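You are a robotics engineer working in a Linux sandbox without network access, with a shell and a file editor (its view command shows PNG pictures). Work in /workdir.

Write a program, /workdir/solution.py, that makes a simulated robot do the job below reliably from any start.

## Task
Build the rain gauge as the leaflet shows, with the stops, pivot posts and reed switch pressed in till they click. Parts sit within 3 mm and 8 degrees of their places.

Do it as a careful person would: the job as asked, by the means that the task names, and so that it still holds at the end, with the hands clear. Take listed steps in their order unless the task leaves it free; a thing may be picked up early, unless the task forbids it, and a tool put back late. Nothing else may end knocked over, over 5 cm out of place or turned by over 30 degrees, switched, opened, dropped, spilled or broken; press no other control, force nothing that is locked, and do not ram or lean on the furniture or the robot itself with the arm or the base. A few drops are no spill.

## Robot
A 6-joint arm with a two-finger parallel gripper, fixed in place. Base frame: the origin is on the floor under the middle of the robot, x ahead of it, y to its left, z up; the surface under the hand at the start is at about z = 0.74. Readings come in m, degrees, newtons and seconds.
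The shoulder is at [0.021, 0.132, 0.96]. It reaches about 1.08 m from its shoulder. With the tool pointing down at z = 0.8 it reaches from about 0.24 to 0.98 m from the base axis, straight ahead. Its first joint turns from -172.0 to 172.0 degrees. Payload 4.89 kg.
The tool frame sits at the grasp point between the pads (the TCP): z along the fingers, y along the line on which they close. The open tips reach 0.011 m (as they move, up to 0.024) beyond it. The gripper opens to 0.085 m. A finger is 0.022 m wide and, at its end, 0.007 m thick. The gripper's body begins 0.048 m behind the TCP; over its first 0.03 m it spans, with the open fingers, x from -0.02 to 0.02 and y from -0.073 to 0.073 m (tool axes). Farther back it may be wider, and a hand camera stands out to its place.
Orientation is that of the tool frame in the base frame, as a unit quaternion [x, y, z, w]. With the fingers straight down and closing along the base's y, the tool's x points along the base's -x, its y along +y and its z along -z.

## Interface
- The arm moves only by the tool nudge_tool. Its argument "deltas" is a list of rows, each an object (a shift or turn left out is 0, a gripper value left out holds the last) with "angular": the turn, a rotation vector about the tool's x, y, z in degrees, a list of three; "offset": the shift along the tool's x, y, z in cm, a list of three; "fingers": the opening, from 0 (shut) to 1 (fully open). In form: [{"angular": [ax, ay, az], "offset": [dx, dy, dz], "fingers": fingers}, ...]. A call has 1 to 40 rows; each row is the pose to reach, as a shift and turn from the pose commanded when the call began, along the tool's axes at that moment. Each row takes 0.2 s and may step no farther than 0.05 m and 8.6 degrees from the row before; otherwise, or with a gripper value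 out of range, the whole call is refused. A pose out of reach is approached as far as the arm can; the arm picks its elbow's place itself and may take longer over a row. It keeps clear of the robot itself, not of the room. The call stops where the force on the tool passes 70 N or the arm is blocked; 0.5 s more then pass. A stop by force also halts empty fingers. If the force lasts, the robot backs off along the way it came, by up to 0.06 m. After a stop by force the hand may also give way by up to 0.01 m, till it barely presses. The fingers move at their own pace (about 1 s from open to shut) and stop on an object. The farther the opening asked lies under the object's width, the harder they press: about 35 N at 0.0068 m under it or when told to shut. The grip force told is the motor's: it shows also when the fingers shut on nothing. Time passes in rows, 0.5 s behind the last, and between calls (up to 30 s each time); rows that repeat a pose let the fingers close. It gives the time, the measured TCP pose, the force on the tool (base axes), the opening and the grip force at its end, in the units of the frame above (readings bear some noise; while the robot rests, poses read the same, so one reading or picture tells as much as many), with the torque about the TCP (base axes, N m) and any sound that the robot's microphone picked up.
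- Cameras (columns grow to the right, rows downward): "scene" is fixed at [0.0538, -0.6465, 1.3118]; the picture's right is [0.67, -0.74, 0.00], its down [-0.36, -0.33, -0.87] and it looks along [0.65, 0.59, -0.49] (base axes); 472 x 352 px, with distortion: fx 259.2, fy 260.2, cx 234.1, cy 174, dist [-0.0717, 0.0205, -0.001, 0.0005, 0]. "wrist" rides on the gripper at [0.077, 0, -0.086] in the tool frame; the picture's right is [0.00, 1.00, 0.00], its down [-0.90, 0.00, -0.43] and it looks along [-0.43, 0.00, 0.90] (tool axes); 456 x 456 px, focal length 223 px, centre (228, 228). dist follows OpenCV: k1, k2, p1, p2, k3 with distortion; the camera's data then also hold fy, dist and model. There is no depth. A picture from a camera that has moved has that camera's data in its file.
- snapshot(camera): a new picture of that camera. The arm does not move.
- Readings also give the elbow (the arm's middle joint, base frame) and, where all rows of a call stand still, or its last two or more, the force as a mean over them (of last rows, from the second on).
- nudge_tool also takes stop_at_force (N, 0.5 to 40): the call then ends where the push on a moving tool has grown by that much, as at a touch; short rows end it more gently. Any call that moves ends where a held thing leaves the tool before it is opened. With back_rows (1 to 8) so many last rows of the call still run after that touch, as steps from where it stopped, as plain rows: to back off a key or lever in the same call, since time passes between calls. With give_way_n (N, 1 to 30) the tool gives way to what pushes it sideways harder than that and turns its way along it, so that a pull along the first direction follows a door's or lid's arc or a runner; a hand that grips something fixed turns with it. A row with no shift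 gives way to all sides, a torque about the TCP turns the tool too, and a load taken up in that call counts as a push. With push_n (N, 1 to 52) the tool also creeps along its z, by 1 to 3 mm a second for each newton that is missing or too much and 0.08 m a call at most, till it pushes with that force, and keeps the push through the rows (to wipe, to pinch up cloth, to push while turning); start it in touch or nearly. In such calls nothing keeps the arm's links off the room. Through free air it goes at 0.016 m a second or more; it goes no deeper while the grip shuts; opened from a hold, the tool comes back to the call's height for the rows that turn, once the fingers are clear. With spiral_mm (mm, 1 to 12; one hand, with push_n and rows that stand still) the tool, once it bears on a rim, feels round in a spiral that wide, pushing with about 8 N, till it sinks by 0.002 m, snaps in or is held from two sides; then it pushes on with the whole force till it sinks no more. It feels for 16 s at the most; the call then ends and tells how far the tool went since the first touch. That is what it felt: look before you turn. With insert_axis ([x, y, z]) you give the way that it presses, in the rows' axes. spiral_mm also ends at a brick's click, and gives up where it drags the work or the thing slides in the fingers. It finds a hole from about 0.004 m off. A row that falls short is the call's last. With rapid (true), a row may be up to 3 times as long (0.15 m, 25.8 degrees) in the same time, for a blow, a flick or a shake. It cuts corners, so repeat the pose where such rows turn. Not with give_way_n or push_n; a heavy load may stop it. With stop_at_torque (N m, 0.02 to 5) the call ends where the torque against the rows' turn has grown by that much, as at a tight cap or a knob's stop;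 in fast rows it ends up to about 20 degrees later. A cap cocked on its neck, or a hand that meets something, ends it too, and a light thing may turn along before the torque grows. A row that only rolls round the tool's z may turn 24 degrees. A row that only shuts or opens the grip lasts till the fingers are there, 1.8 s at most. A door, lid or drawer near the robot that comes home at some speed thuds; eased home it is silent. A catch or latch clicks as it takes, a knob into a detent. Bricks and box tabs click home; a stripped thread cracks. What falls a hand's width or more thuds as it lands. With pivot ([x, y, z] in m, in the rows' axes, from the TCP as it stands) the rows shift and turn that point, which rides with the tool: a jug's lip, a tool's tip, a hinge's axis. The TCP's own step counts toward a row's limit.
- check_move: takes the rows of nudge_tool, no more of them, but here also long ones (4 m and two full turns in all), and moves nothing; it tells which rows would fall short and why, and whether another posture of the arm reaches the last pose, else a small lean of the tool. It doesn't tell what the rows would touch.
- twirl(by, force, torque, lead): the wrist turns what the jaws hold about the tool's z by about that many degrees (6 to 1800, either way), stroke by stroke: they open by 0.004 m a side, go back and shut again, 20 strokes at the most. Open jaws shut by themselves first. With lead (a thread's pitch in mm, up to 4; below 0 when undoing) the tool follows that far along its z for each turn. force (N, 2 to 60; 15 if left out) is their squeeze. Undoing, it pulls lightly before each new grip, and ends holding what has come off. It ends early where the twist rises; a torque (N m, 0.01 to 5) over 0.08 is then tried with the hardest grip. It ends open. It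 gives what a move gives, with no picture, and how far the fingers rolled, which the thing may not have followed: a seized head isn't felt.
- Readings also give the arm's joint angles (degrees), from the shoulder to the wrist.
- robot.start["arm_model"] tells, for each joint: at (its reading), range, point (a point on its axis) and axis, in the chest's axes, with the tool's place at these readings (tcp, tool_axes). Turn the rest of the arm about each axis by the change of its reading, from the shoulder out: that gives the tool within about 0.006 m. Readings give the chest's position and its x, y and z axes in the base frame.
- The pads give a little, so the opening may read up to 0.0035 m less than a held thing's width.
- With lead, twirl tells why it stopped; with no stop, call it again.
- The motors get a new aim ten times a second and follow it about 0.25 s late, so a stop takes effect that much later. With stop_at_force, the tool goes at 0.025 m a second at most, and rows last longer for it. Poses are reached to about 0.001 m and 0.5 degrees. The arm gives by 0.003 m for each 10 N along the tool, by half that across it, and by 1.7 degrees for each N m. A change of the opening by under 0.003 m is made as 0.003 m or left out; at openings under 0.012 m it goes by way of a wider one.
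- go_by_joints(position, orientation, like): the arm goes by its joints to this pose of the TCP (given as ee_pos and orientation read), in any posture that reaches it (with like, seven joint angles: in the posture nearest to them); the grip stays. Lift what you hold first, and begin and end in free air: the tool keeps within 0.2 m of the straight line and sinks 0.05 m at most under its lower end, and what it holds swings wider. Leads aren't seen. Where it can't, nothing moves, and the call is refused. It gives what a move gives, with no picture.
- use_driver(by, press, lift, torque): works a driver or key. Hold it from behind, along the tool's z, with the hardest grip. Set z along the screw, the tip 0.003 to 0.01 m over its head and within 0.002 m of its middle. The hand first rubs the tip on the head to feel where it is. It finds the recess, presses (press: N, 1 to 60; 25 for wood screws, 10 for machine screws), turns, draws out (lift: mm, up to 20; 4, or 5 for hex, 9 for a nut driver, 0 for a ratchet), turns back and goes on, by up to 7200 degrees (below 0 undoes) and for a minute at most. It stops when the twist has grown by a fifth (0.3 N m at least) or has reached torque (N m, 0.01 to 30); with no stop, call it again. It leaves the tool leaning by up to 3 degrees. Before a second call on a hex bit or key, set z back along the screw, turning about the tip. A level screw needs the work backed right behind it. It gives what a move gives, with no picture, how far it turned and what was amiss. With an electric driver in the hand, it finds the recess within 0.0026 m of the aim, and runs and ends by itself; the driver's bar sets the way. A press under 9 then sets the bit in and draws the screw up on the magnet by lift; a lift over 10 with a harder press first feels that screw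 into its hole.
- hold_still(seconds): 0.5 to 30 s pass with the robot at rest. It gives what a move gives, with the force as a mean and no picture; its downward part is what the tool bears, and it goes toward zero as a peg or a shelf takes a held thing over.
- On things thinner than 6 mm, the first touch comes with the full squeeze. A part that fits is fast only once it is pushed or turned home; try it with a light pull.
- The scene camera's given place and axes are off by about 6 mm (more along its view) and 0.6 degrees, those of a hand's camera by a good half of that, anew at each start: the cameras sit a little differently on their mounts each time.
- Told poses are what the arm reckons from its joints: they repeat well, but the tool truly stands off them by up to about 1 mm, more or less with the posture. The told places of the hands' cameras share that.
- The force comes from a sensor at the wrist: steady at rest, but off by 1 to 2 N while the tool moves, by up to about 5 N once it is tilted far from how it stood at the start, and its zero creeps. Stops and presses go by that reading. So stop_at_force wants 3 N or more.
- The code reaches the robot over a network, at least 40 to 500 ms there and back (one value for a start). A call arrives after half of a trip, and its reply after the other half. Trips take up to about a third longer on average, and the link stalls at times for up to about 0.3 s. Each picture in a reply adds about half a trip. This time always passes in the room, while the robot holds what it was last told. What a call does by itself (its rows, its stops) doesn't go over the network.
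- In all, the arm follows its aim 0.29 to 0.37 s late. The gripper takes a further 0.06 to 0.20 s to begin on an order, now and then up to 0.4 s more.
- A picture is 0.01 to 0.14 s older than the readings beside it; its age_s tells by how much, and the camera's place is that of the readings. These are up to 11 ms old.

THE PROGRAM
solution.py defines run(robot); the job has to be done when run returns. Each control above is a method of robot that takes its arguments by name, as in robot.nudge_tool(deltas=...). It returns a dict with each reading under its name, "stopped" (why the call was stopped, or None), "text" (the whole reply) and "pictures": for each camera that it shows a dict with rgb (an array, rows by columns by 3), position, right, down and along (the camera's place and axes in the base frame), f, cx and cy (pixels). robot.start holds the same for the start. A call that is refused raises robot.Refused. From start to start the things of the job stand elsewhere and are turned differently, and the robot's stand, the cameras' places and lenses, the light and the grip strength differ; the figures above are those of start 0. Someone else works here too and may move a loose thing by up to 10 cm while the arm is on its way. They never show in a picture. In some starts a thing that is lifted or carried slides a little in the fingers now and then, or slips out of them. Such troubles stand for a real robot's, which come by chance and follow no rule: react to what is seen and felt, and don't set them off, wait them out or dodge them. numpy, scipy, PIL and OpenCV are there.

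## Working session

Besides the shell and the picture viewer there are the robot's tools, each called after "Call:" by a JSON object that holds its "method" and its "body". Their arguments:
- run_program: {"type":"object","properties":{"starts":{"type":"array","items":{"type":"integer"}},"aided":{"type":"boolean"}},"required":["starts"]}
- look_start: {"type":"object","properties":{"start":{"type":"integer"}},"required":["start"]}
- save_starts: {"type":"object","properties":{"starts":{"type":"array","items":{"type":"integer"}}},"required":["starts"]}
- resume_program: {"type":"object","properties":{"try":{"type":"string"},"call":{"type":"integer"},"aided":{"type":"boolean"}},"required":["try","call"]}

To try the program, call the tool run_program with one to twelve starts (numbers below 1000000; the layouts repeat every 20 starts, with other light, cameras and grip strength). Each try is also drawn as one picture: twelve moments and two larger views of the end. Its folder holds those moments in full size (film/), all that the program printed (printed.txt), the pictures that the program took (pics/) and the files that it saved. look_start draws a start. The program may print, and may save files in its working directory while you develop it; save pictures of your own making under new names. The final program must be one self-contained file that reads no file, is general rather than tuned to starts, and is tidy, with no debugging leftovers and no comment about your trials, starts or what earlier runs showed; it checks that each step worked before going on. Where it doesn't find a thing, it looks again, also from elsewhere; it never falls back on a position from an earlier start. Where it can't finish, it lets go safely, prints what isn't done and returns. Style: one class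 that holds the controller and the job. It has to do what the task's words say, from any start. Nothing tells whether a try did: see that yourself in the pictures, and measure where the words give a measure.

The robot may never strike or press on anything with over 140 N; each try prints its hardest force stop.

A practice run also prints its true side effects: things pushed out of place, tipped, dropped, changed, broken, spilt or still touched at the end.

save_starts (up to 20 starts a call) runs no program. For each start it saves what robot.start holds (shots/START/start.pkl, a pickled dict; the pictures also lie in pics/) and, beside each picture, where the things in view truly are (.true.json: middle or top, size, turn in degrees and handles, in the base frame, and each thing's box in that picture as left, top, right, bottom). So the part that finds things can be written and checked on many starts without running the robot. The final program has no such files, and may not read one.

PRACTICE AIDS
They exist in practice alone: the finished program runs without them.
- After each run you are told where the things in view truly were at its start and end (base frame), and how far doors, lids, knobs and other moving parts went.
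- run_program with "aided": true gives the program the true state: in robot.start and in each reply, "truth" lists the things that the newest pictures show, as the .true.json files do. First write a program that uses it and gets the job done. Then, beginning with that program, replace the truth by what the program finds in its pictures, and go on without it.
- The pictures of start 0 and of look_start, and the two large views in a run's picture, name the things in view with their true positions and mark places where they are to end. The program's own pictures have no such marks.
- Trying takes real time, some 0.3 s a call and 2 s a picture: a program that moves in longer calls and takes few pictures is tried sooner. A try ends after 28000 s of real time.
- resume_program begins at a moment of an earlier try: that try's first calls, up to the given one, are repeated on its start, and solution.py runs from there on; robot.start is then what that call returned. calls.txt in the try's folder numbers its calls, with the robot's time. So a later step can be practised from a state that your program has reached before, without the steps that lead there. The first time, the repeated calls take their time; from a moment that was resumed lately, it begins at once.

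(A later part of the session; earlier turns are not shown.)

```bash
cd /workdir && cat src/c_vision.py src/d_find.py
```

```text
# ---------------------------------------------------------------- fitting shapes to pictures

def make_view(picture, tool, width, correction, white=None):
    """A picture of the wrist camera with its pose, the pixels that the hand leaves clear, and its colours."""
    axes = Rotation.from_matrix(np.column_stack([picture[key] for key in ("right", "down", "along")]))
    told = pose(picture["position"], axes.as_matrix())
    view = SimpleNamespace(told=told, camera=told @ correction, f=picture["f"], white=white,
                           centre=np.array([picture["cx"], picture["cy"]]) - 0.5,
                           rgb=cv2.GaussianBlur(picture["rgb"].astype(np.float32), (0, 0), 0.5))
    hand = np.ones(view.rgb.shape[:2], np.uint8)
    hand[1:-1, 1:-1] = 0
    for corners in hand_pieces(width)[:-2]:
        pixels = np.clip(project(view, apply(tool, corners.reshape(-1, 3))), -5000, 5000)
        cv2.fillConvexPoly(hand, cv2.convexHull(np.rint(pixels).astype(np.int32)), 1)
    margin = 2 if correction[:3, 3].any() else 14
    view.clear = 1 - cv2.dilate(hand, np.ones((2 * margin + 1,) * 2, np.uint8)).astype(np.float32)
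    if white is None:
        view.white = np.median(view.rgb[:len(hand) // 3].reshape(-1, 3), axis=0)
    view.hsv = cv2.cvtColor(view.rgb * (0.7 / view.white), cv2.COLOR_RGB2HSV)
    return view


def project(view, points):
    local = (np.asarray(points) - view.camera[:3, 3]) @ view.camera[:3, :3]
    return view.centre + view.f * local[..., :2] / np.maximum(local[..., 2:], 1e-3)


def read_at(image, pixels):
    """Bilinear samples of an image at an array (rows, columns, 2) of pixel positions."""
    pixels = pixels.astype(np.float32)
    return cv2.remap(image, pixels[..., 0], pixels[..., 1], cv2.INTER_LINEAR)


def in_sight(view, points):
    """Which points fall on clear pixels of the picture."""
    if not len(points):
        return np.zeros(0, bool)
    return read_pixels(view.clear, project(view, points)) > 0.5


def read_pixels(image, pixels):
    index = np.clip(pixels + 0.5, 0, np.array(image.shape[1::-1]) - 1).astype(np.intp)
    return image[index[..., 1], index[..., 0]]


def hidden(shape, eye, points):
    """Which points the shape hides from the eye; all in the shape's frame."""
    rays = shape.triangles - eye
    rays = rays[(shape.normals * rays[:, 0]).sum(1) < -1e-12]
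    if not len(rays) or not len(points):
        return np.zeros(len(points), bool)
    dual = np.cross(np.roll(rays, 1, 1), np.roll(rays, 2, 1))
    dual /= (dual[:, 0] * rays[:, 0]).sum(1)[:, None, None]
    sight = (points - eye).T
    a, b, c = dual[:, 0] @ sight, dual[:, 1] @ sight, dual[:, 2] @ sight
    return ((a >= 0) & (b >= 0) & (c >= 0) & (a + b + c > 1.003)).any(0)


def outline(shape, eye, spacing, most=700):
    """Points on the edges and contours that the eye sees, and their directions, in the shape's frame."""
    start, end, left, right = shape.edges.transpose(1, 0, 2)
    sight = eye - start
    left, right = (left * sight).sum(1) > 0, (right * sight).sum(1) > 0
    index = np.flatnonzero((left != right) | (shape.sharp & left))
    along = end[index] - start[index]
    length = np.linalg.norm(np.cross(along, unit(sight[index])), axis=1)
    total = np.cumsum(length)
    spacing = max(spacing, total[-1] / most)
    marks = np.arange(spacing / 2, total[-1], spacing)
    k = np.searchsorted(total, marks)
    points = end[index[k]] - along[k] * ((total[k] - marks) / length[k])[:, None]
    seen = ~hidden(shape, eye, points)
    return points[seen], unit(along[k][seen])


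def covered(eye, points, covers):
    """Which points lie behind one of the covers, given as (shape, pose) pairs."""
    result = np.zeros(len(points), bool)
    rays = unit(points - eye)
    for shape, where in covers:
        near = np.linalg.norm(np.cross(where[:3, 3] - eye, rays), axis=1) < shape.radius
        if near.any():
            back = inverse(where)
            result[near] |= hidden(shape, apply(back, eye), apply(back, points[near]))
    return result


def seen_edges(shape, where, view, covers=(), spacing=1.5):
    """The outline of a shape that shows in a view past the covers, in the shape's frame."""
    eye = apply(inverse(where), view.camera[:3, 3])
    points, along = outline(shape, eye, spacing * np.linalg.norm(eye) / view.f)
    world = apply(where, points)
    seen = in_sight(view, world)
    seen[seen] = ~covered(view.camera[:3, 3], world[seen], covers)
    return points[seen], along[seen]


def share_seen(shape, where, view, covers):
    """How much of the shape lies in the picture and not behind the hand or a cover."""
    points = apply(where, shape.points[::5])
    return (in_sight(view, points) & ~covered(view.camera[:3, 3], points, covers)).mean()


def edge_normals(view, points, along):
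    pixels = project(view, points)
    tangent = unit(project(view, points + along * 1e-4) - pixels)
    return pixels, tangent[:, ::-1] * (1, -1)


def edge_offsets(view, points, along, reach):
    """For edge points: how far across the edge (pixels) the picture shows one, how strongly, and
    how that offset changes when the point moves."""
    pixels, normal = edge_normals(view, points, along)
    steps = np.arange(-np.ceil(2 * reach) - 1.5, np.ceil(2 * reach) + 1.75, 0.5)
    profile = read_at(view.rgb, pixels[:, None] + normal[:, None] * steps[:, None])
    slope = np.linalg.norm(profile[:, 2:] - profile[:, :-2], axis=2)
    before, middle, after = slope[:, :-2], slope[:, 1:-1], slope[:, 2:]
    bend = np.minimum(before - 2 * middle + after, -1e-6)
    offset = steps[2:-2] + 0.25 * (before - after) / bend
    contrast = middle / (profile.mean((1, 2))[:, None] + 30)
    strength = np.where((middle > before) & (middle >= after), contrast / (contrast + 0.15), 0)
    best = np.arange(len(points)), np.argmax(strength ** 2 * np.exp(-0.5 * (offset / reach) ** 2), 1)
    local = (points - view.camera[:3, 3]) @ view.camera[:3, :3]
    lever = np.column_stack([normal, -(normal * local[:, :2]).sum(1) / local[:, 2]]) * view.f / local[:, 2:]
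    strength = strength[best]
    return np.where(strength > 0, offset[best], 0), strength, lever @ view.camera[:3, :3].T


def edge_weights(offset, strength, reach):
    return strength ** 2 / (1 + (offset / (0.6 * reach)) ** 2) ** 2


def calibrate(shape, where, views, correction, reaches):
    """Fits the level shape's pose and the correction to the camera's mount to many views."""
    stiffness = np.diag([1e3, 1e3, 1e3, 1e12, 1e12, 1, 1e6, 1e6, 1e6, 3e5, 3e5, 3e5])
    for reach in reaches:
        for view in views:
            view.camera = view.told @ correction
        outlines = [seen_edges(shape, where, view) for view in views]
        for _ in range(3):
            mount = np.r_[np.zeros(6), correction[:3, 3], Rotation.from_matrix(correction[:3, :3]).as_rotvec()]
            matrix, vector = stiffness.copy(), -stiffness @ mount
            for view, (points, along) in zip(views, outlines):
                if len(points):
                    points, axes = apply(where, points), view.told[:3, :3]
                    offset, strength, lever = edge_offsets(view, points, along @ where[:3, :3].T, reach)
                    slope = np.hstack([lever, np.cross(points - where[:3, 3], lever), -lever @ axes,
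                                       -np.cross(points - view.camera[:3, 3], lever) @ axes])
                    weight = edge_weights(offset, strength, reach)
                    matrix += slope.T @ (slope * weight[:, None])
                    vector += slope.T @ (weight * offset)
            step = np.linalg.solve(matrix, vector)
            where, correction = twisted(where, step[:6]), twisted(correction, step[6:])
            for view in views:
                view.camera = view.told @ correction
    return where, correction


def fit(shape, where, views, reaches, covers=(), leeway=None):
    """Draws a shape's pose onto the edges in the views. The rows of leeway are the twists that are
    allowed, each of about its likely size."""
    if leeway is None:
        leeway = 6 * MM * np.diag([1] * 3 + [1.5 / shape.radius] * 3)
    leeway = np.array(leeway)
    damping = 2e5 * np.diag([1] * 3 + [shape.radius ** 2 / 2] * 3)
    used = np.zeros(len(leeway))
    for reach in reaches:
        outlines = [seen_edges(shape, where, view, covers) for view in views]
        for _ in range(3):
            matrix, vector = damping.copy(), np.zeros(6)
            for view, (points, along) in zip(views, outlines):
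                if len(points):
                    points = apply(where, points)
                    offset, strength, lever = edge_offsets(view, points, along @ where[:3, :3].T, reach)
                    slope = np.hstack([lever, np.cross(points - where[:3, 3], lever)])
                    weight = edge_weights(offset, strength, reach)
                    matrix += slope.T @ (slope * weight[:, None])
                    vector += slope.T @ (weight * offset)
            step = np.linalg.solve(leeway @ matrix @ leeway.T + 2 * np.eye(len(used)), leeway @ vector - 2 * used)
            where, used = twisted(where, step @ leeway), used + step
    return where


def level_leeway(shift, degrees):
    """Twists for fit: shifts in any direction, and a turn about the vertical."""
    return np.diag([shift] * 3 + [0, 0, np.radians(degrees)])[[0, 1, 2, 5]]


def sight_leeway(view, where, shift):
    """Twists for fit: shifts across the line of sight."""
    return shift * np.hstack([swing(Z, where[:3, 3] - view.camera[:3, 3]).T[:2], np.zeros((2, 3))])


def edge_support(shape, where, views, covers=()):
    """For each point of the outline in sight, how well (0 to 1) the pictures show an edge there."""
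    support = [np.zeros(0)]
    for view in views:
        points, along = seen_edges(shape, where, view, covers)
        if len(points):
            points, along = apply(where, points), along @ where[:3, :3].T
            offset, strength, _ = edge_offsets(view, points, along, 1)
            crosswise = np.cross(along, unit(points - view.camera[:3, 3]))
            noise = edge_offsets(view, points, crosswise, 1)[1]
            support.append(np.minimum(1, 2 * strength) * np.exp(-0.5 * (offset / 0.8) ** 2)
                           * np.clip(1.5 - noise / (strength + 1e-6), 0, 1))
    return np.concatenate(support)


def painted(view, colour):
    """How surely (0 to 1) each pixel has that colour."""
    low, high, least = colour
    hue, saturation, value = view.hsv.transpose(2, 0, 1)
    off = np.abs((hue - (low + high) / 2 + 180) % 360 - 180) - (high - low) / 2
    return (np.clip(0.5 - off / 6, 0, 1) * np.clip(0.5 + (saturation - least) / 0.1, 0, 1)
            * np.clip(value / 0.06 - 1, 0, 1))


def silhouette(view, items):
    """The pixels that the (shape, pose) pairs fill."""
    mask = np.zeros(view.clear.shape, np.uint8)
    for shape, where in items:
        eye = apply(inverse(where), view.camera[:3, 3])
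        pixels = project(view, apply(where, shape.triangles[(shape.normals * (eye - shape.triangles[:, 0])).sum(1) > 0]))
        shown = (pixels.max(1) > 0).all(1) & (pixels.min(1) < len(mask)).all(1) & (np.abs(pixels).max((1, 2)) < 3000)
        for corners in np.rint(pixels[shown] * 8).astype(np.int32):
            cv2.fillConvexPoly(mask, corners, 1, shift=3)
    return mask


def edge_map(view, colour, blur):
    """For eight directions, how well (about -0.3 to 0.7) each pixel serves as an edge across it."""
    image = view.rgb / (cv2.blur(view.rgb.mean(2), (9, 9))[..., None] + 30)
    if colour:
        image = np.dstack([0.4 * image, painted(view, colour)])
    image = cv2.GaussianBlur(image, (0, 0), blur)
    dx, dy = (cv2.Sobel(image, -1, k, 1 - k, scale=(0.3 + blur) / 8) for k in (1, 0))
    products = np.dstack([np.einsum("ijk,ijk->ij", a, b) for a, b in ((dx, dx), (dx, dy), (dy, dy))])
    a = np.arange(8, dtype=np.float32) * np.pi / 8
    slopes = np.sqrt(np.abs(products @ np.array([np.cos(a) ** 2, np.sin(2 * a), np.sin(a) ** 2])))
    contrast = np.maximum(slopes - np.roll(slopes, 4, 2), 0)
    return ((contrast / (contrast + 0.06) - 0.3) * view.clear[..., None]).astype(np.float16)


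def sweep(shape, rotations, spots, views, maps, relief, samples=60):
    """Rests the shape on the relief at all the spots, for each rotation; gives each rotation's best
    pose, the best first."""
    found = []
    for rotation in rotations:
        low = shape.points @ rotation.T
        low = low[np.argsort(low[:, 2])[:max(80, len(low) // 2)]][::1 + len(low) // 200]
        origins = np.column_stack([spots, np.zeros(len(spots))])
        origins[:, 2] = -gap(relief, origins[:, None] + low)
        middle, score = np.median(origins, axis=0), np.zeros(len(spots))
        for view, edges in zip(views, maps):
            eye = (view.camera[:3, 3] - middle) @ rotation
            points, along = outline(shape, eye, shape.radius * 10 / samples, 3 * samples)
            points = points @ rotation.T
            normal = edge_normals(view, middle + points, along @ rotation.T)[1]
            direction = np.rint(np.arctan2(normal[:, 1], normal[:, 0]) * 8 / np.pi).astype(int) % 8
            index = np.clip(project(view, origins[:, None] + points) + 0.5, 0, len(edges) - 1).astype(np.intp)
            score += edges[index[..., 1], index[..., 0], direction].sum(1, dtype=float)
        found.append((score.max(), pose(origins[score.argmax()], rotation)))
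    return sorted(found, key=lambda item: -item[0])


def spots_around(centre, radius, step):
    steps = np.arange(-(radius // step), radius // step + 1) * step
    offsets = np.array(list(product(steps, steps)))
    return centre[:2] + offsets[np.linalg.norm(offsets, axis=1) <= radius + step / 2]


# ---------------------------------------------------------------- finding parts

SEARCH_ORDER = [SPIKE, BODY, FUNNEL, BUCKET, FILTER, POST, SWITCH, STOP, LEVEL, SCREEN]


def spot_base(view, table):
    """The base's pose in a view from high up, tried behind each red spot; None if it isn't there."""
    red = cv2.GaussianBlur(painted(view, SWITCH.colour) * view.clear, (0, 0), 2)
    maps, board, found = [edge_map(view, None, 0.8)], np.full(MAP_CELLS, table + 10 * MM, np.float32), []
    for row, column in np.argwhere((red == cv2.dilate(red, np.ones((15, 15)))) & (red > 0.08))[:30]:
        ray = view.camera[:3, :3] @ np.r_[((column, row) - view.centre) / view.f, 1]
        socket = view.camera[:3, 3] + ray * (table + 25 * MM - view.camera[2, 3]) / min(ray[2], -0.1)
        for rotation in (turn(Z, angle) for angle in range(-48, 49, 4)):
            spots = spots_around(socket - rotation @ SWITCH.seats[0][:3, 3], 12 * MM, 2 * MM)
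            found += sweep(BASE, [rotation], spots, [view], maps, board, 120)
    if found:
        where = fit(BASE, max(found, key=lambda item: item[0])[1], [view], (3, 2, 1), (), level_leeway(3 * MM, 3))
        if edge_support(BASE, where, [view]).mean() > 0.42 and share_seen(BASE, where, view, ()) > 0.8:
            return where
    return None


def is_large(kind):
    return kind.shape.radius > 45 * MM


def attitudes(kind, tilts, step):
    """Rotations of a part with its axis leaning by the given angles, about step degrees apart."""
    rolls = [0] if kind.is_round else np.arange(0, 180, step)
    return [turn(Z, yaw) @ turn(Y, tilt) @ turn(Z, roll) for tilt in tilts for roll in rolls
            for yaw in np.linspace(0, 360, max(1, round(360 * np.sin(np.radians(tilt)) / step)), endpoint=False)]


def resting_attitudes(kind):
    step = np.degrees(3 * MM / kind.shape.radius)
    if is_large(kind):
        return attitudes(kind, [0], step) + (attitudes(kind, [12, 25], 10) if kind.is_round else attitudes(kind, [8], 6))
    lying = [turn(Z, yaw) @ turn(Y, 90) @ turn(Z, roll)
             for yaw in np.arange(0, 360, step) for roll in ([0] if kind.is_round else [0, 90])]
    return attitudes(kind, [0, 180], step) + lying


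def best_views(views, point, count):
    """The nearest views that show the point, from different sides."""
    around = point + 10 * MM * np.array([X, -X, Y, -Y])
    seeing = [view for view in views if in_sight(view, around).sum() >= 3]
    return sorted(seeing, key=lambda view: np.linalg.norm(view.camera[:3, 3] - point))[:count]


def cue(view, kind):
    """How much each pixel looks as if it belonged to such a part."""
    if kind.colour:
        return painted(view, kind.colour)
    if kind is SCREEN:
        grey = np.log(view.rgb.mean(2) + 30)
        corners = np.sqrt(np.abs(cv2.cornerMinEigenVal(grey, 7)))
        return corners / (corners + 0.05) * np.clip((0.4 - cv2.blur(view.hsv[..., 1], (7, 7))) / 0.15, 0, 1)
    return np.clip((0.45 - view.hsv[..., 2]) / 0.1, 0, 1) * np.clip((0.2 - view.hsv[..., 1]) / 0.08, 0, 1)


def likely_spots(kind, views, relief, spots, known, count):
    """Those of the spots where the views agree best that such a part may lie."""
    if kind is BODY:
        return scan(kind, views, relief, spots)[:count]
    size = np.ptp(kind.shape.corners, axis=0).min() / 2
    points = np.column_stack([spots, np.zeros(len(spots))])
    points[:, 2] = cv2.medianBlur(relief, 5)[cells(points)] + size
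    votes, weights = np.zeros(len(spots)), np.full(len(spots), 0.3)
    for view in views:
        distance = view.camera[2, 3] - points[:, 2].min()
        pixels = project(view, points)
        weight = read_pixels(view.clear, pixels) * (distance / np.linalg.norm(points - view.camera[:3, 3], axis=1)) ** 2
        explained = cv2.dilate(silhouette(view, known), np.ones((7, 7), np.uint8))
        if kind is FILTER or kind is SCREEN:
            explained |= cloth_pixels(view)
        unexplained = cue(view, kind) * view.clear * (1 - explained)
        blurred = cv2.GaussianBlur(unexplained, (0, 0), 0.6 * size * view.f / distance)
        votes += weight * read_pixels(blurred, pixels)
        weights += weight
    votes /= weights
    peaks = []
    while len(peaks) < count and votes.max() > 0.06:
        peaks.append(points[votes.argmax()])
        votes[np.linalg.norm(spots - peaks[-1][:2], axis=1) < 1.3 * kind.shape.radius] = 0
    return peaks


def scan(kind, views, relief, spots):
    """Tries a standing part all over the spots that are low enough, patch by patch; gives the best places first."""
    maps = {id(view): edge_map(view, kind.colour, 2.5) + 0.2 * view.clear[..., None] for view in views}
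    low = widened(relief, 30) < relief.min() + 40 * MM
    rotations, found, peaks = [np.eye(3)] + [turn(axis, 8) for axis in (X, Y, -X, -Y)], [], []
    for centre in np.unique(np.rint(spots / (70 * MM)), axis=0) * 70 * MM:
        chosen = best_views(views, np.r_[centre, relief.min() + 60 * MM], 4)
        patch = spots_around(centre, 50 * MM, 5 * MM)
        if chosen and low[cells(patch)].any():
            found.append(sweep(kind.shape, rotations, patch[low[cells(patch)]], chosen,
                               [maps[id(view)] for view in chosen], relief, 120)[0])
    for _, where in sorted(found, key=lambda item: -item[0]):
        if all(np.linalg.norm(where[:3, 3] - peak) > 40 * MM for peak in peaks):
            peaks.append(where[:3, 3])
    return peaks


def cloth_pixels(view):
    """The pixels of any large, strongly coloured thing."""
    coloured = cv2.morphologyEx((view.hsv[..., 1] > 0.45).astype(np.uint8), cv2.MORPH_CLOSE, np.ones((5, 5)))
    cloth = cv2.morphologyEx(coloured, cv2.MORPH_OPEN, np.ones((33, 33)))
    for _ in range(30):
        cloth = cv2.dilate(cloth, np.ones((3, 3))) & coloured
    return cv2.dilate(cloth, np.ones((7, 7)))


def cloth_relief(views, base):
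    """A relief of the table with whatever large, strongly coloured thing lies on it beside the board."""
    step, table = 10, base[2, 3] + TABLE
    grid = np.mgrid[:MAP_CELLS[0]:step, :MAP_CELLS[1]:step, 5:160:step].transpose(1, 2, 3, 0) * MM
    points = grid + np.r_[MAP_CORNER + step * MM / 2, table]
    seen, missed = np.zeros((2, *grid.shape[:3]))
    for view in views:
        pixels = project(view, points)
        clear = read_pixels(view.clear, pixels)
        seen += clear
        missed += clear * (1 - read_pixels(cloth_pixels(view), pixels))
    filled = missed <= 0.1 * seen
    x, y, _ = np.abs(apply(inverse(base), points[:, :, 0]) - (40 * MM, 0, 0)).transpose(2, 0, 1)
    filled[..., 0] &= (seen[..., 0] >= 2) & ((x > 0.17) | (y > 0.37))
    height = ndimage.grey_closing(np.cumprod(filled, axis=2).sum(2), 3) * step * MM
    return np.kron(table + height, np.ones((step, step))).astype(np.float32)


def cloth_sightlines(ground, base):
    """Lines (point, direction) that rise from the near edge of any cloth by the board's ends, slanting over it."""
    lines = []
    spots = np.array([(x, y, 0) for y in np.arange(0.37, 0.5, 0.01) for x in np.arange(-0.3, 0.15, 0.01)])
    for side in SIDES:
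        points = apply(base, spots * (1, side, 1))
        heap = points[ground[cells(points)] > ground.min() + 60 * MM]
        if len(heap) > 10:
            slants = [base[:3, :3] @ (x, side * y, 1) for x, y in ((-0.7, 0.45), (-0.2, 0.7), (0.3, 0.5))]
            lines += [(heap[:10].mean(0) + 0.15 * slant, unit(slant)) for slant in slants]
    return lines


def colour_overlap(kind, where, views, covers):
    """The share that the part's silhouette and the patch of its colour have in common."""
    common = total = 1e-6
    for view in views:
        inside = silhouette(view, [(kind.coloured, where)])
        rows, columns = np.nonzero(cv2.dilate(inside, np.ones((11, 11), np.uint8)) * view.clear)
        rays = np.column_stack([(np.column_stack([columns, rows]) - view.centre) / view.f, np.ones(len(rows))])
        points = apply(view.camera, rays * apply(inverse(view.camera), where[:3, 3])[2])
        seen = ~covered(view.camera[:3, 3], points, covers)
        paint, inside = painted(view, kind.colour)[rows, columns][seen], inside[rows, columns][seen]
        common += np.minimum(paint, inside).sum()
        total += np.maximum(paint, inside).sum()
    return common / total if total > 30 else 0


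def upturned(where):
    return where @ pose(rotation=turn(X, 180))


def mark_shown(kind, where, views):
    """From -1 to 1: whether the end that the pose calls the top is blank or marked; 0 if it isn't seen."""
    dark, light, least = kind.mark
    a = np.arange(24) * np.pi / 12
    circles = apply(where, np.array([[(r * np.cos(b), r * np.sin(b), 7) for b in a] for r in (dark, light)]) * MM)
    total, weights = 0, 0.1
    for view in views:
        weight = unit(view.camera[:3, 3] - where[:3, 3]) @ where[:3, 2] - 0.3
        if weight > 0 and in_sight(view, circles[1]).all():
            inner, outer = np.median(read_at(view.rgb, project(view, circles)).mean(2), axis=1)
            total += weight * np.clip((1 - inner / outer) / least - 1, -1, 1)
            weights += weight
    return total / weights


def right_way_up(kind, where, views):
    """From -1 to 1: whether the marks say that the pose has the part's two ends swapped, or right."""
    return np.clip(mark_shown(kind, where, views) - mark_shown(kind, upturned(where), views), -1, 1)


def likeness(kind, where, views, covers):
    """How well (0 to 1) the views show such a part at that pose."""
    support = edge_support(kind.shape, where, views, covers)
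    edges = support.sum() / (len(support) + 30)
    if kind.colour:
        return (edges + colour_overlap(kind, where, views, covers)) / 2
    return edges + (0.15 * max(0, mark_shown(kind, where, views)) if kind.mark else 0)


def refine(kind, where, views, covers, reaches):
    """Fits a part's pose; one that comes out nearly square to the table is set square."""
    where = fit(kind.shape, where, views, reaches, covers)
    if kind.mark and right_way_up(kind, where, views) < -0.2:
        where = fit(kind.shape, upturned(where), views, reaches[-2:], covers)
    up = where[2, :3]
    square = np.sign(up) * (np.abs(up) == np.abs(up).max())
    if kind.is_round and abs(up[2]) < 0.7:
        square = unit(up * (1, 1, 0))
    if np.radians(angle_between(up, square)) * kind.shape.radius < 1.5 * MM:
        where = pose(where[:3, 3], where[:3, :3] @ swing(square, up))
        where = fit(kind.shape, where, views, (1,), covers, level_leeway(3 * MM, 10))
    return where


def rests_on(relief, kind, where):
    """Whether a part at that pose neither floats over the relief nor is sunk into it."""
    points = apply(where, kind.shape.points)
    gaps = points[:, 2] - relief[cells(points)]
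    return gaps.min() < 4 * MM and (gaps < -2.5 * MM).mean() < 0.15


def locate(kind, centre, radius, views, relief, covers, guesses=()):
    """The likeliest pose of a part near centre and its likeness; guesses are poses known to be possible."""
    large = is_large(kind)
    maps = [edge_map(view, kind.colour, 1.8 if large else 0.8) for view in views]
    spots = spots_around(centre, radius, max(radius / 9, (3.5 if large else 1.5) * MM))
    reaches = (5, 3, 2, 1) if large else (2.5, 1.5, 1)

    def judged(starts):
        poses = [refine(kind, where, views, covers, reaches) for where in starts]
        return [(likeness(kind, where, views, covers), where) for where in poses]

    results = [(score + 0.03, where) for (score, where), guess in zip(judged(guesses), guesses)
               if np.linalg.norm(where[:3, 3] - guess[:3, 3]) < 3 * MM]
    for rotations in (resting_attitudes(kind), attitudes(kind, np.arange(22.5, 180, 22.5), 22.5)):
        if max((score for score, _ in results), default=0) < 1.25 * least_likeness(kind):
            ranked = sweep(kind.shape, rotations, spots, views, maps, relief, 120 if large else 60)
            starts = []
            for _, where in ranked[:40]:
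                if len(starts) < 6 and not any(alike(kind, where, other) for other in starts):
                    starts.append(where)
            results += [(score - 0.15 * (not rests_on(relief, kind, where)), where) for score, where in judged(starts)]
    return max(results, key=lambda result: result[0], default=(0, None))


def misfit(kind, a, b):
    """The distance and the angle between two poses of a part, its symmetry allowed for."""
    angle = angle_between(a[:3, 2], b[:3, 2])
    if not kind.is_round:
        angle = max(angle, 90 - abs(90 - angle_between(a[:3, 0], b[:3, 0])))
    return distance_between(a, b), angle


def is_seated(kind, where, seat):
    """Whether a part at that pose sits in the seat; one that clicks is guided by it and may still stand proud."""
    distance, angle = misfit(kind, where, shifted(seat, np.clip(where[2, 3] - seat[2, 3], 0, 2 * kind.proud) * Z))
    return distance < (3 if kind.proud else 2) * MM and angle < (9 if kind.proud else 5)


def alike(kind, a, b):
    distance, angle = misfit(kind, a, b)
    return distance + np.radians(angle) * kind.shape.radius < 6 * MM


def least_likeness(kind):
    """The likeness from which on a part counts as seen."""
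    return 0.55 if kind.colour and not is_large(kind) else 0.45 if kind is SCREEN else 0.33
```

```bash
cd /workdir && cat src/e_plan.py
```

```text
# ---------------------------------------------------------------- planning

DOWN = np.diag([-1.0, 1, -1])
STRETCH_RANGE = 0.2, 0.795
ROLL_LIMIT = 166
HEADROOM = 0.57
WRIST_RADIUS = 55 * MM
HOVER = 30 * MM
RELEASE = 7 * MM


def make_room(relief):
    """The relief, grown by the margins that the pads, the hand and the wrist keep."""
    return SimpleNamespace(relief=relief, pads=widened(relief, 1), roomy=widened(relief, 3), hand=widened(relief, 6),
                           wrist=widened(relief, round(WRIST_RADIUS / MM)), ceiling=relief.min() + HEADROOM)


def arm_clearance(room, tool):
    """How far the wrist stands over everything; far below zero where the arm can't take that pose."""
    stretch, roll, wrist = arm_posture(tool)
    if not STRETCH_RANGE[0] < stretch < STRETCH_RANGE[1] or abs(roll) > ROLL_LIMIT or wrist[:, 2].max() > room.ceiling:
        return -1
    return gap(room.wrist, wrist) - WRIST_RADIUS


def clearance(room, tool, width, pad_relief=None):
    """How far the hand and the wrist stand over everything."""
    pads, rest = hand_points(round(width / MM) * MM)
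    return min(gap(room.pads if pad_relief is None else pad_relief, apply(tool, pads)),
               gap(room.hand, apply(tool, rest)) - 3 * MM, arm_clearance(room, tool))


def lean_of(rotations):
    """How far, in degrees, tools with these rotations lean from pointing straight down."""
    return np.degrees(np.arccos(np.clip(-rotations[..., 2, 2], -1, 1)))


def way_out(tool):
    """The direction nearest to straight up in which open fingers slide off a part."""
    return unit(Z - tool[2, 1] * tool[:3, 1])


def pad_places(faces, slant):
    """For a hand that slants about its closing line: the tool's possible positions in the part's frame,
    and for each a cost that grows as the pads cover less of the faces and reach less far down them."""
    axes = turn(Y, slant) @ DOWN
    middle = Z * (faces.low + faces.high) / 2
    face = np.array([(x, 0, z) for x in np.unique(np.linspace(-faces.depth, faces.depth, 7))
                     for z in np.linspace(faces.low, faces.high, 17)]) - middle
    face = (face @ axes)[:, ::2]
    aside, beyond = np.mgrid[-14:14.5:1, -8:16:1].reshape(2, -1, 1) * MM
    touched = (np.abs(face[:, 0] + aside) < PAD_HALF_WIDTH - 0.4 * MM) & (face[:, 1] < beyond - 0.4 * MM)
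    depth = (touched * (beyond - face[:, 1])).max(1)
    share = touched / np.maximum(touched.sum(1, keepdims=True), 1)
    length = np.sqrt(12 * np.abs(share @ face ** 2 - (share @ face) ** 2).sum(1))
    cost = 1 - length / length.max() + 0.5 * (1 - touched.mean(1)) + (15 * np.abs(aside) + 10 * beyond)[:, 0]
    cost += np.clip(1 - depth / (5.5 * MM), 0, 1)
    positions = middle - aside * axes[:, 0] - (tip_reach(faces.width) - beyond) * axes[:, 2]
    firm = (length > 4.5 * MM) & (depth > 2.9 * MM)
    return positions[firm], cost[firm]


def fouls_fingers(kind, hold, width, opening):
    """Whether something of the part other than the gripped faces is in the hand's way."""
    x, y, z = apply(inverse(hold), kind.shape.points).T
    x, y, tip = np.abs(x), np.abs(y), tip_reach(width)
    pads = (x < PAD_HALF_WIDTH + MM) & (z < tip + 1.5 * MM) & (y > width / 2 + 1.6 * MM) & (y < opening / 2 + 14 * MM)
    return (pads | (x < 24 * MM) & (y < 50 * MM) & (z < -45 * MM)).any()


def spins(kind, where):
    """All poses in which the part looks the same as at the given one; a round part's first has its y level."""
    if kind.is_round:
        where = where @ pose(rotation=turn(Z, np.degrees(np.arctan2(where[2, 1], where[2, 0]))))
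    return [where @ pose(rotation=turn(Z, angle)) for angle in range(0, 360, 15 if kind.is_round else 180)]


def lean_costs(poses, rotation, limit):
    """For a hand turned thus on a part at each of the poses: a cost for its lean and for a slanting closing line."""
    axes = poses[:, :3, :3] @ rotation
    return np.where(lean_of(axes) < 61, (lean_of(axes) / limit) ** 2 + 1.5 * np.abs(axes[:, 2, 1]), np.inf)


def stance_costs(room, poses, costs, rotation, origins, width, opening, now):
    """Costs, by pose of the part and by place of the tool on it; infinite where the tips or the arm have no room."""
    tips = np.array(list(product(np.linspace(-1, 1, 6) * PAD_HALF_WIDTH,
                                 [s * y for s in SIDES for y in (width / 2, opening / 2 + 7.5 * MM)], [tip_reach(width)])))
    result = np.full((len(poses), len(origins)), np.inf)
    for k in np.flatnonzero(np.isfinite(costs)):
        tool = poses[k] @ pose(origins.mean(0), rotation)
        if arm_clearance(room, tool) > -10 * MM:
            points = apply(poses[k], origins)[:, None] + tips @ tool[:3, :3].T
            roll = arm_posture(tool)[1]
            cramped = np.clip(1 - gap(room.roomy, points) / (2 * MM), 0, 1)
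            cost = costs[k] + 0.3 * cramped + (abs(roll) + abs(roll - now)) / 2000
            result[k] = np.where(gap(room.pads, points) > 0.8 * MM, cost, np.inf)
    return result


def first_free(room, poses, costs, hold, width, opening, rise):
    """The cheapest of the part's poses at which the whole hand has room, open, shut and risen: (cost, index)."""
    for k in np.argsort(costs)[:np.isfinite(costs).sum()]:
        tool = poses[k] @ hold
        if (clearance(room, tool, opening) > 0.5 * MM and clearance(room, tool, width) > 0.5 * MM
                and clearance(room, shifted(tool, rise * way_out(tool)), opening) > 0):
            return costs[k], k
    return np.inf, None


def plan_transfer(kind, where, targets, room, now):
    """The best way to take the part and set it down at one of the target poses, or None."""
    sources, targets, roll_now = np.array(spins(kind, where)), np.array(targets), arm_posture(now)[1]
    holds = []
    for faces, slant in product(kind.grips, range(-175, 181, 5)):
        for bearing, side in product(faces.bearings, SIDES[:2 if faces.radius else 1]):
            rotation = turn(Z, bearing - 90) @ turn(Y, slant) @ DOWN
            take, put = lean_costs(sources, rotation, 75), lean_costs(targets, rotation, 45)
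            for spare, extra in zip((16, 8) if faces.radius else (9, 5), (0, 0.4)):
                holds.append((take.min() + put.min() + extra, extra, faces, slant, bearing, side,
                              faces.width + spare * MM, take, put))
    best = SimpleNamespace(cost=np.inf)
    for bound, extra, faces, slant, bearing, side, opening, take, put in sorted(holds, key=lambda hold: hold[0]):
        if bound + 0.15 >= best.cost:
            break
        about, width = turn(Z, bearing - 90), faces.width
        rotation = about @ turn(Y, slant) @ DOWN
        origins, own = pad_places(faces, slant)
        origins = (origins + side * faces.radius * Y) @ about.T
        take = stance_costs(room, sources, take, rotation, origins, width, opening, roll_now)
        put = stance_costs(room, targets, put, rotation, origins, width, width + RELEASE, 0)
        bounds = own + extra + take.min(0) + put.min(0)
        for n in np.argsort(bounds)[:40]:
            hold = pose(origins[n], rotation)
            if bounds[n] < best.cost and not fouls_fingers(kind, hold, width, opening):
                take_cost, source = first_free(room, sources, take[:, n], hold, width, opening, HOVER)
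                if source is not None:
                    put_cost, target = first_free(room, targets, put[:, n], hold, width, width + RELEASE, kind.entry + HOVER)
                    cost = own[n] + extra + take_cost + put_cost
                    if cost < best.cost:
                        best = SimpleNamespace(cost=cost, hold=hold, width=width, opening=opening,
                                               source=sources[source], target=target)
    return best if best.cost < np.inf else None


def leaning_directions(*leans):
    return [-Z] + [turn(Z, bearing) @ turn(Y, lean) @ -Z for lean in leans for bearing in range(0, 360, 45)]


def pinches(kind, where, axes):
    """Ways to close a hand with these axes on whatever the part offers: (cost, pose of the tool, width)."""
    xs, ys, zs = (kind.shape.points @ where[:3, :3].T @ axes).T
    for aside, tips in product(np.arange(-12, 13, 3) * MM, zs.max() - np.arange(1.5, 30, 3) * MM):
        touched = (np.abs(xs - aside) < PAD_HALF_WIDTH) & (zs < tips)
        if touched.mean() > 0.3 and tips - zs.min() < PAD_LENGTH:
            x, y = xs[touched], ys[touched]
            width, ends = np.ptp(y), [x[y > y.max() - 0.5 * MM], x[y < y.min() + 0.5 * MM]]
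            skew = max(0, ends[0].min() - ends[1].max(), ends[1].min() - ends[0].max()) / max(width, MM)
            origin = where[:3, 3] + axes @ (aside, (y.max() + y.min()) / 2, tips - tip_reach(width))
            yield 3 * skew + 1 - touched.mean(), pose(origin, axes), width


def plan_pinch(kind, where, room):
    """Any grip from above that gets the part out of a corner, the hand leaning no more than it must; or None."""
    for down in leaning_directions(20, 40):
        turns = [tool_pose(where[:3, 3], down, roll)[:3, :3] for roll in range(-150, 151, 10)]
        options = [option for axes in turns if abs(axes[2, 1]) < 0.2 for option in pinches(kind, where, axes)]
        for _, tool, width in sorted(options, key=lambda option: option[0]):
            for opening in (width + 9 * MM, width + 5 * MM):
                if opening < OPENING and all(clearance(room, tool, gape) > 0.5 * MM for gape in (opening, width)):
                    return SimpleNamespace(hold=inverse(where) @ tool, width=None, opening=opening, source=where)
    return None


def handy_attitudes(kind):
    """Rotations to set a part down in, the handiest first: standing if it can, else lying."""
    bearings = (60, -105, 30, 90, -120, 0, -30, 150, -150)
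    standing = [turn(Z, bearing) for bearing in ((0,) if kind.is_round else (0, 90, 45, -45))]
    lying = [turn(Z, bearing) @ turn(Y, 90) @ turn(Z, roll)
             for bearing in bearings for roll in ((0,) if kind.is_round else (0, 90))]
    if is_large(kind):
        return standing
    return standing * bool(kind.mark or kind is FILTER) + lying


def resting(kind, spot, rotation):
    """The pose in which a part, turned thus, touches the table over the spot."""
    return pose(spot - (kind.shape.corners @ rotation[2]).min() * Z, rotation)


def releases(kind, spot, rotation):
    """Poses in which a part may be let go, to rest over the spot turned thus; a squat one settles from a tilt."""
    poses = spins(kind, resting(kind, spot, rotation))
    if kind.mark:
        downhill = np.cross(Z, rotation[:, 2])
        for axis in [downhill] if rotation[2, 2] < 0.5 else [turn(Z, bearing) @ X for bearing in range(0, 360, 30)]:
            poses += spins(kind, resting(kind, spot, turn(axis, 20) @ rotation))[::12]
    return poses


def stages(kind, spot, targets, room, now):
    """Rotations to set a part down in on its way to the targets: first those from which one more move
    gets it there, then those that take two, then three."""
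    rotations = handy_attitudes(kind)
    for _ in range(3):
        nearer, farther = [], []
        for rotation in rotations:
            sources = (resting(kind, spot, turn(Z, error) @ rotation) for error in (-10, 10))
            if targets and all(plan_transfer(kind, source, targets, room, now) for source in sources):
                nearer += releases(kind, spot, rotation)
                yield rotation
            else:
                farther.append(rotation)
        rotations, targets = farther, nearer


def free_spot(kind, room, base):
    """The point on the table before the board that has most room round it."""
    table = room.relief.min()
    freedom = cv2.distanceTransform((room.relief < table + 2 * MM).astype(np.uint8), cv2.DIST_L2, 3) * MM
    spots = apply(base, [(x, y, TABLE) for x in (-0.18, -0.2, -0.23, -0.26) for y in np.arange(-0.2, 0.21, 0.02)])
    enough = kind.shape.radius + 45 * MM
    merit = np.minimum(freedom[cells(spots)], enough) - 0.02 * np.linalg.norm(spots - base[:3, 3], axis=1)
    if freedom[cells(spots[merit.argmax()])] < kind.shape.radius + 10 * MM:
        raise RuntimeError(f"there is no room to set the {kind.name} down")
    return spots[merit.argmax()]


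def crossing(start, goal, height):
    """Poses from over the start to over the goal at that height or more, the last joint within its range."""
    ends = [np.r_[end[:2, 3], max(end[2, 3], height), end[:3, 2], arm_posture(end)[1]] for end in (start, goal)]
    change = np.abs(ends[1] - ends[0])
    count = int(max(np.linalg.norm(change[:3]) / 0.02, change[6] / 6, angle_between(start[:3, 2], goal[:3, 2]) / 5)) + 1
    return [tool_pose(state[:3], state[3:6], state[6]) for state in np.linspace(*ends, count + 1)]


def plan_route(room, start, goal, width, load):
    """The lowest free crossing from start to goal with the load's points in the hand, or None."""
    lowest = min(start[2, 3], goal[2, 3])
    for height in np.arange(lowest, room.ceiling, 0.012):
        path = crossing(start, goal, height)
        if all(clearance(room, tool, width, room.hand) > 12 * MM
               and gap(room.hand, apply(tool, load)) > 15 * MM for tool in path[1:-1]):
            return path
    return None


def sight_is_free(room, eye, point):
    ray = point + (eye - point) * np.linspace(0.08, 1, 120)[:, None]
    return gap(room.relief, ray) > 0


def plan_view(room, now, point, distance, avoid=(), prefer=None):
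    """A free pose of the tool, near the present one, from which the camera sees the point from about
    that far: not from the directions to avoid, and if it can from the preferred one. Else None."""
    options = []
    roll_now = arm_posture(now)[1]
    for down, roll in product(leaning_directions(18, 36), roll_now + np.arange(-330, 331, 30)):
        if abs(roll) < ROLL_LIMIT - 10:
            axes = tool_pose(point - 0.1 * down, down, roll)[:3, :3]
            for aside, further in product((0, 0.3, -0.3), (1, 1.3, 1.7)):
                back = -axes @ unit(np.array([-0.3, aside, 1]))
                cost = (angle_between(down, -Z) / 40 + abs(roll - roll_now) / 120 + abs(roll) / 400 + abs(aside)
                        + 3 * (further - 1) + sum(max(0, 32 - angle_between(back, other)) / 6 for other in avoid)
                        + (0 if prefer is None else angle_between(back, prefer) / 12))
                options.append((cost, point + back * distance * further, axes))
    for _, eye, axes in sorted(options, key=lambda option: option[0]):
        tool = pose(eye - axes @ LENS, axes)
        if clearance(room, tool, OPENING, room.hand) > 10 * MM and sight_is_free(room, eye, point):
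            return tool
    return None
```

```bash
cd /workdir && sed -n 1,300p src/f_job.py
```

```text
# ---------------------------------------------------------------- the job

LOOKOUT_HEIGHT = 0.3
LOOKOUTS = [(0.6, -0.15), (0.72, -0.15), (0.6, 0.1), (0.6, -0.4), (0.45, -0.15)]
TALLEST_LOOSE = 0.125
TOUCH = 6
PRESSES = 20, 32, 43, 52
STEPS_PER_SEAT = 14


def make_thing(kind, where, score):
    """A part on the table; seat is the index of its seat once it is fitted."""
    return SimpleNamespace(kind=kind, pose=where, likeness=score, seat=None, tries=0)


class GaugeBuilder:
    """Finds the kit with the wrist camera and fits its parts in the leaflet's order. A step that goes
    wrong raises RuntimeError; the robot then frees its hand, looks again and retries."""

    def __init__(self, robot):
        self.robot = robot
        self.reading = robot.start
        self.correction = np.eye(4)
        self.white = None
        self.base = None
        self.ground = np.full(MAP_CELLS, 0.74, np.float32)
        self.base_views = []
        self.things = []
        self.held = None
        self.clicked = False
        self.survey_margins = cycle((0.08, 0.03, 0.13))

    # ------------------------------------------------------------ moving

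    @property
    def tool(self):
        return pose(self.reading["ee_pos"], Rotation.from_quat(self.reading["orientation"]).as_matrix())

    @property
    def width(self):
        return float(np.clip(self.reading["gripper_width"], 0, OPENING))

    def send(self, path, opening=None, **options):
        """One call of nudge_tool through the given poses."""
        back, rows = inverse(self.tool), []
        for step in back @ np.array(path):
            rows.append({"offset": (step[:3, 3] * 100).tolist(),
                         "angular": Rotation.from_matrix(step[:3, :3]).as_rotvec(degrees=True).tolist()})
            if opening is not None:
                rows[-1]["fingers"] = float(np.clip(opening / OPENING, 0, 1))
        self.reading = self.robot.nudge_tool(deltas=rows, **options)
        self.clicked |= "snap" in str(self.reading.get("heard"))
        if self.held and self.has_slipped():
            raise RuntimeError(f"the {self.held.thing.kind.name} slipped out of the fingers")

    def has_slipped(self):
        return self.width < max(self.held.width - 4 * MM, 1.5 * MM)

    def follow(self, path, pace=None):
        """Moves through the poses, in free air."""
        pace = pace or (0.02 if self.held else 0.04)
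        while path:
            rows, previous = [], self.tool
            while path and len(rows) < 40 and turn_between(self.tool, previous) < 150:
                count = np.ceil(max(distance_between(previous, path[0]) / pace, turn_between(previous, path[0]) / 8, 1))
                previous = between(previous, path[0], 1 / count)
                rows.append(previous)
                path = path[int(count == 1):]
            self.send(rows)
            if self.reading["stopped"] or distance_between(self.tool, previous) > 12 * MM:
                raise RuntimeError(f"a move fell short: {self.reading['stopped'] or 'out of reach'}")

    def reach(self, goal, pace=None):
        """Moves straight to the pose and corrects what is left of the way."""
        for _ in range(3):
            self.follow([goal], pace)
            if distance_between(self.tool, goal) < 0.3 * MM and turn_between(self.tool, goal) < 0.3:
                break

    def feel(self, goal, force=TOUCH):
        """Moves slowly towards the pose till something pushes back; gives the way that is left."""
        count = int(np.clip(distance_between(self.tool, goal) / (2 * MM), 2, 40))
        self.send([between(self.tool, goal, (k + 1) / count) for k in range(count)], stop_at_force=force)
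        return distance_between(self.tool, goal)

    def set_fingers(self, opening):
        self.send([self.tool] * 3, opening)

    def rise(self, height):
        self.follow([shifted(self.tool, height * way_out(self.tool))], 0.01)

    def travel(self, goal, opening=None):
        """Goes up, across and down to the pose, clear of everything known. An empty hand goes far only
        at a height where a thing that someone has moved can't be in its way."""
        load = pose()[None, :3, 3]
        if self.held:
            load = apply(inverse(self.held.hold), self.held.thing.kind.shape.points)
        careful = not self.held and np.linalg.norm((goal - self.tool)[:2, 3]) > 0.12
        room = self.blind_room() if careful else self.room()
        width = max(self.width, opening or 0)
        path = plan_route(room, self.tool, goal, width, load)
        if path is None:
            halfway = tool_pose(np.r_[0.7 * (self.tool + goal)[:2, 3] / 2, self.ground.min() + 0.22], -Z, 0)
            legs = [plan_route(room, a, b, width, load) for a, b in ((self.tool, halfway), (halfway, goal))]
            if None in legs:
                raise RuntimeError("there is no free way for the hand")
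            path = legs[0] + legs[1]
        if distance_between(self.tool, path[0]) > 2 * MM:
            self.follow(path[:1])
        if opening is not None and opening > self.width + 3 * MM:
            self.set_fingers(opening)
        self.follow(path[1:])
        if opening is not None and opening < self.width - 3 * MM:
            self.set_fingers(opening)
        if distance_between(self.tool, goal) > 2 * MM:
            self.follow([goal])

    # ------------------------------------------------------------ what is known of the table

    def solids(self, without=None):
        """The (shape, pose) pairs of all parts that lie about or are fitted."""
        left_out = [without, self.held and self.held.thing]
        return [(thing.kind.shape, thing.pose) for thing in self.things if not any(thing is other for other in left_out)]

    def relief(self, without=None):
        return raise_relief(self.ground, [(BASE, self.base)] + self.solids(without))

    def room(self, without=None):
        return make_room(self.relief(without)) if self.base is not None else self.blind_room()

    def blind_room(self):
        """The room in which a loose part may stand anywhere."""
        relief = self.ground if self.base is None else self.relief()
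        room = make_room(np.maximum(relief, self.ground.min() + TALLEST_LOOSE))
        room.ceiling -= TALLEST_LOOSE
        return room

    def of_kind(self, kind):
        return [thing for thing in self.things if thing.kind is kind]

    def seat_pose(self, kind, index):
        host = self.base if kind.host == "base" else next(t.pose for t in self.things if t.kind.name == kind.host)
        return host @ kind.seats[index]

    def free_seats(self, kind):
        return [index for index in range(len(kind.seats)) if all(t.seat != index for t in self.of_kind(kind))]

    def missing(self, kinds):
        """These kinds, each as often as it has free seats."""
        return [kind for kind in kinds for _ in self.free_seats(kind)]

    def forget(self, thing):
        self.things = [other for other in self.things if other is not thing]

    # ------------------------------------------------------------ looking

    def look(self):
        self.send([self.tool])
        picture = self.robot.snapshot(camera="wrist")["pictures"]["wrist"]
        return make_view(picture, self.tool, self.width, self.correction, self.white)

    def look_at(self, point, distance, room, avoid=(), prefer=None):
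        """A view of the point, from other directions than the views to avoid; None if there is no room."""
        others = [unit(view.camera[:3, 3] - point) for view in avoid]
        tool = plan_view(room, self.tool, point, distance, others, prefer)
        if tool is None:
            return None
        self.travel(tool, OPENING)
        return self.look()

    def find_base(self):
        """Finds the base in its jig by its red socket and its outline."""
        height = self.ground.min() + LOOKOUT_HEIGHT
        self.follow([shifted(self.tool, (height - self.tool[2, 3]) * Z)])
        for x, y in LOOKOUTS:
            self.travel(pose((x, y, height), DOWN), OPENING)
            view = self.look()
            where = spot_base(view, self.ground.min())
            if where is not None:
                self.base, self.white, self.base_views = where, view.white, [view]
                self.ground = raise_relief(self.ground, [(LEAFLET, where)])
                return
        raise RuntimeError("the base can't be found")

    def overfly(self, points):
        """Views of the table round the points, taken from over any loose part."""
        room, views = self.blind_room(), []
        for point in points:
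            views.append(self.look_at(np.r_[point[:2], self.ground.min() + TALLEST_LOOSE], 0.125, room))
        return [view for view in views if view]

    def survey(self, margin=0):
        rows = np.arange(-0.2 - margin, 0.13, 0.15)
        columns = np.linspace(-0.39 - margin, 0.39 + margin, 6 + round(margin / 0.08))
        return self.overfly([apply(self.base, (x, y, 0)) for k, x in enumerate(rows) for y in columns[::(-1) ** k]])

    def calibrate_camera(self, room, attitudes):
        """Looks at the base with the hand turned and leaning, to learn how the camera sits on its mount."""
        for bearing, lean in attitudes:
            axes = self.base[:3, :3] @ turn(Z, bearing) @ turn(Y, lean) @ DOWN
            tools = [pose(self.base[:3, 3] - axes @ (0.02, 0, back), axes) for back in np.arange(0.06, 0.2, 0.01)]
            tool = next((tool for tool in tools if clearance(room, tool, OPENING, room.hand) > 12 * MM), None)
            if tool is not None:
                self.travel(tool, OPENING)
                self.base_views.append(self.look())
                self.base, self.correction = calibrate(SOCKETS, self.base, self.base_views, self.correction, (6, 4, 2))
        self.base, self.correction = calibrate(SOCKETS, self.base, self.base_views, self.correction, (1.5, 1))

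    def map_ground(self, views):
        """Maps what stays where it is: the table, the board, the leaflet and any cloth beside them."""
        for view in views:
            view.camera = view.told @ self.correction
        self.ground = raise_relief(cloth_relief(views + self.base_views[:1], self.base),
                                   [(shape, self.base) for shape in (BOARD, NESTS, LEAFLET)])

    def map_table(self, views):
        """Maps the ground and all the parts on it anew."""
        self.map_ground(views)
        self.things = []
        for kind in SEARCH_ORDER:
            self.search(kind, views, self.base[:3, 3], 0.6)

    def take_stock(self):
        """Learns the camera's mount and where the base and all the parts are."""
        self.find_base()
        views = self.survey()
        self.base_views += [view for view in views if in_sight(view, SOCKETS.points + self.base[:3, 3]).mean() > 0.8]
        self.base, self.correction = calibrate(BASE, self.base, self.base_views, self.correction, (6, 4, 3, 2))
        self.calibrate_camera(self.blind_room(), [(-45, 0), (-90, 20), (0, 25), (45, 0), (90, 20)])
        self.map_ground(views)
        for point, direction in cloth_sightlines(self.ground, self.base):
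            views += filter(None, [self.look_at(point, 0.14, self.blind_room(), prefer=direction)])
        self.map_table(views)
        self.calibrate_camera(self.room(), [(90, 0), (45, 25), (0, -20), (-45, 25), (-90, 0)])
        self.map_table(views)

    def search(self, kind, views, centre, radius):
        """Adds the missing parts of a kind that the views show within radius of the centre."""
        missing, least = len(kind.seats) - len(self.of_kind(kind)), least_likeness(kind)
        relief, covers, found = self.relief(), self.solids() + [(NESTS, self.base)], []

        def is_new(point):
            return all(np.linalg.norm((t.pose[:3, 3] - point)[:2]) > 8 * MM for t in found + self.of_kind(kind))

        def is_done():
            return sum(thing.likeness > 1.2 * least for thing in found) >= missing

        for berth in self.berths(kind):
            chosen = best_views(views, berth[:3, 3], 4)
            if chosen and is_new(berth[:3, 3]) and distance_between(berth, pose(centre)) < radius:
                where = refine(kind, berth, chosen, covers, (2, 1))
                score = likeness(kind, where, chosen, covers)
                if score > least and alike(kind, where, berth):
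                    found.append(make_thing(kind, where, score))
        spots = spots_around(centre, radius, 2.5 * MM)
        x, y, _ = apply(inverse(self.base), np.column_stack([spots, np.zeros(len(spots))])).T
        spots = spots[(x > -0.4) & (x < 0.205) & (np.abs(y) < 0.6)]
        known = self.solids() + [(SOCKETS, self.base), (LABEL, self.base)] + [(kind.shape, t.pose) for t in found]
        known += [(NESTS, self.base)] * (kind is not FUNNEL)
        for point in () if is_done() else likely_spots(kind, views, relief, spots, known, 14 if kind is SCREEN else missing + 3):
            chosen = best_views(views, point, 4)
            if chosen and is_new(point) and not is_done():
                score, where = locate(kind, point, 8 * MM + kind.shape.radius / 4, chosen, relief, covers)
                if score > 0.8 * least and is_new(where[:3, 3]):
                    found.append(make_thing(kind, where, score))
        self.things += sorted(found, key=lambda thing: -thing.likeness)[:missing]

    def berths(self, kind):
        """The poses of a kind in its nests and, once its host is fitted, in its free seats."""
        hosted = kind.host == "base" or any(t.kind.name == kind.host and t.seat is not None for t in self.things)
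        return ([self.base @ nest for nest in kind.nests]
                + [self.seat_pose(kind, index) for index in self.free_seats(kind) if hosted])

    def seek(self, kind, near=None):
        """Looks for the missing parts of a kind: round where one was last, else all over the table."""
        count = len(self.of_kind(kind))
        if near is not None:
            views = self.overfly(near + 0.075 * np.array([-X - Y, -X + Y, X + Y, X - Y, 0 * X]))
            self.search(kind, views, near, 0.18)
        if len(self.of_kind(kind)) == count:
            self.search(kind, self.survey(next(self.survey_margins)), self.base[:3, 3], 0.65)
        if len(self.of_kind(kind)) == count:
            raise RuntimeError(f"a {kind.name} can't be found")

    def notice_moves(self, views, besides=None):
        """Finds again any loose part that the views should show and don't."""
        for thing in [t for t in self.things if t.seat is None and t is not besides]:
            kind, covers = thing.kind, self.solids(thing)
            seeing = [view for view in views if distance_between(view.camera, thing.pose) < 0.2 + 2 * kind.shape.radius
                      and share_seen(kind.shape, thing.pose, view, covers) > (0.4 if is_large(kind) else 0.9)]
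            if seeing:
                where = fit(kind.shape, thing.pose, seeing, (3, 1.5), covers, level_leeway(1.5 * MM, 2))
                if likeness(kind, where, seeing, covers) < 0.45 * least_likeness(kind):
                    print(f"A {kind.name} is no longer where it was.")
                    self.forget(thing)
                    self.seek(kind, thing.pose[:3, 3])

    def inspect(self, thing):
```

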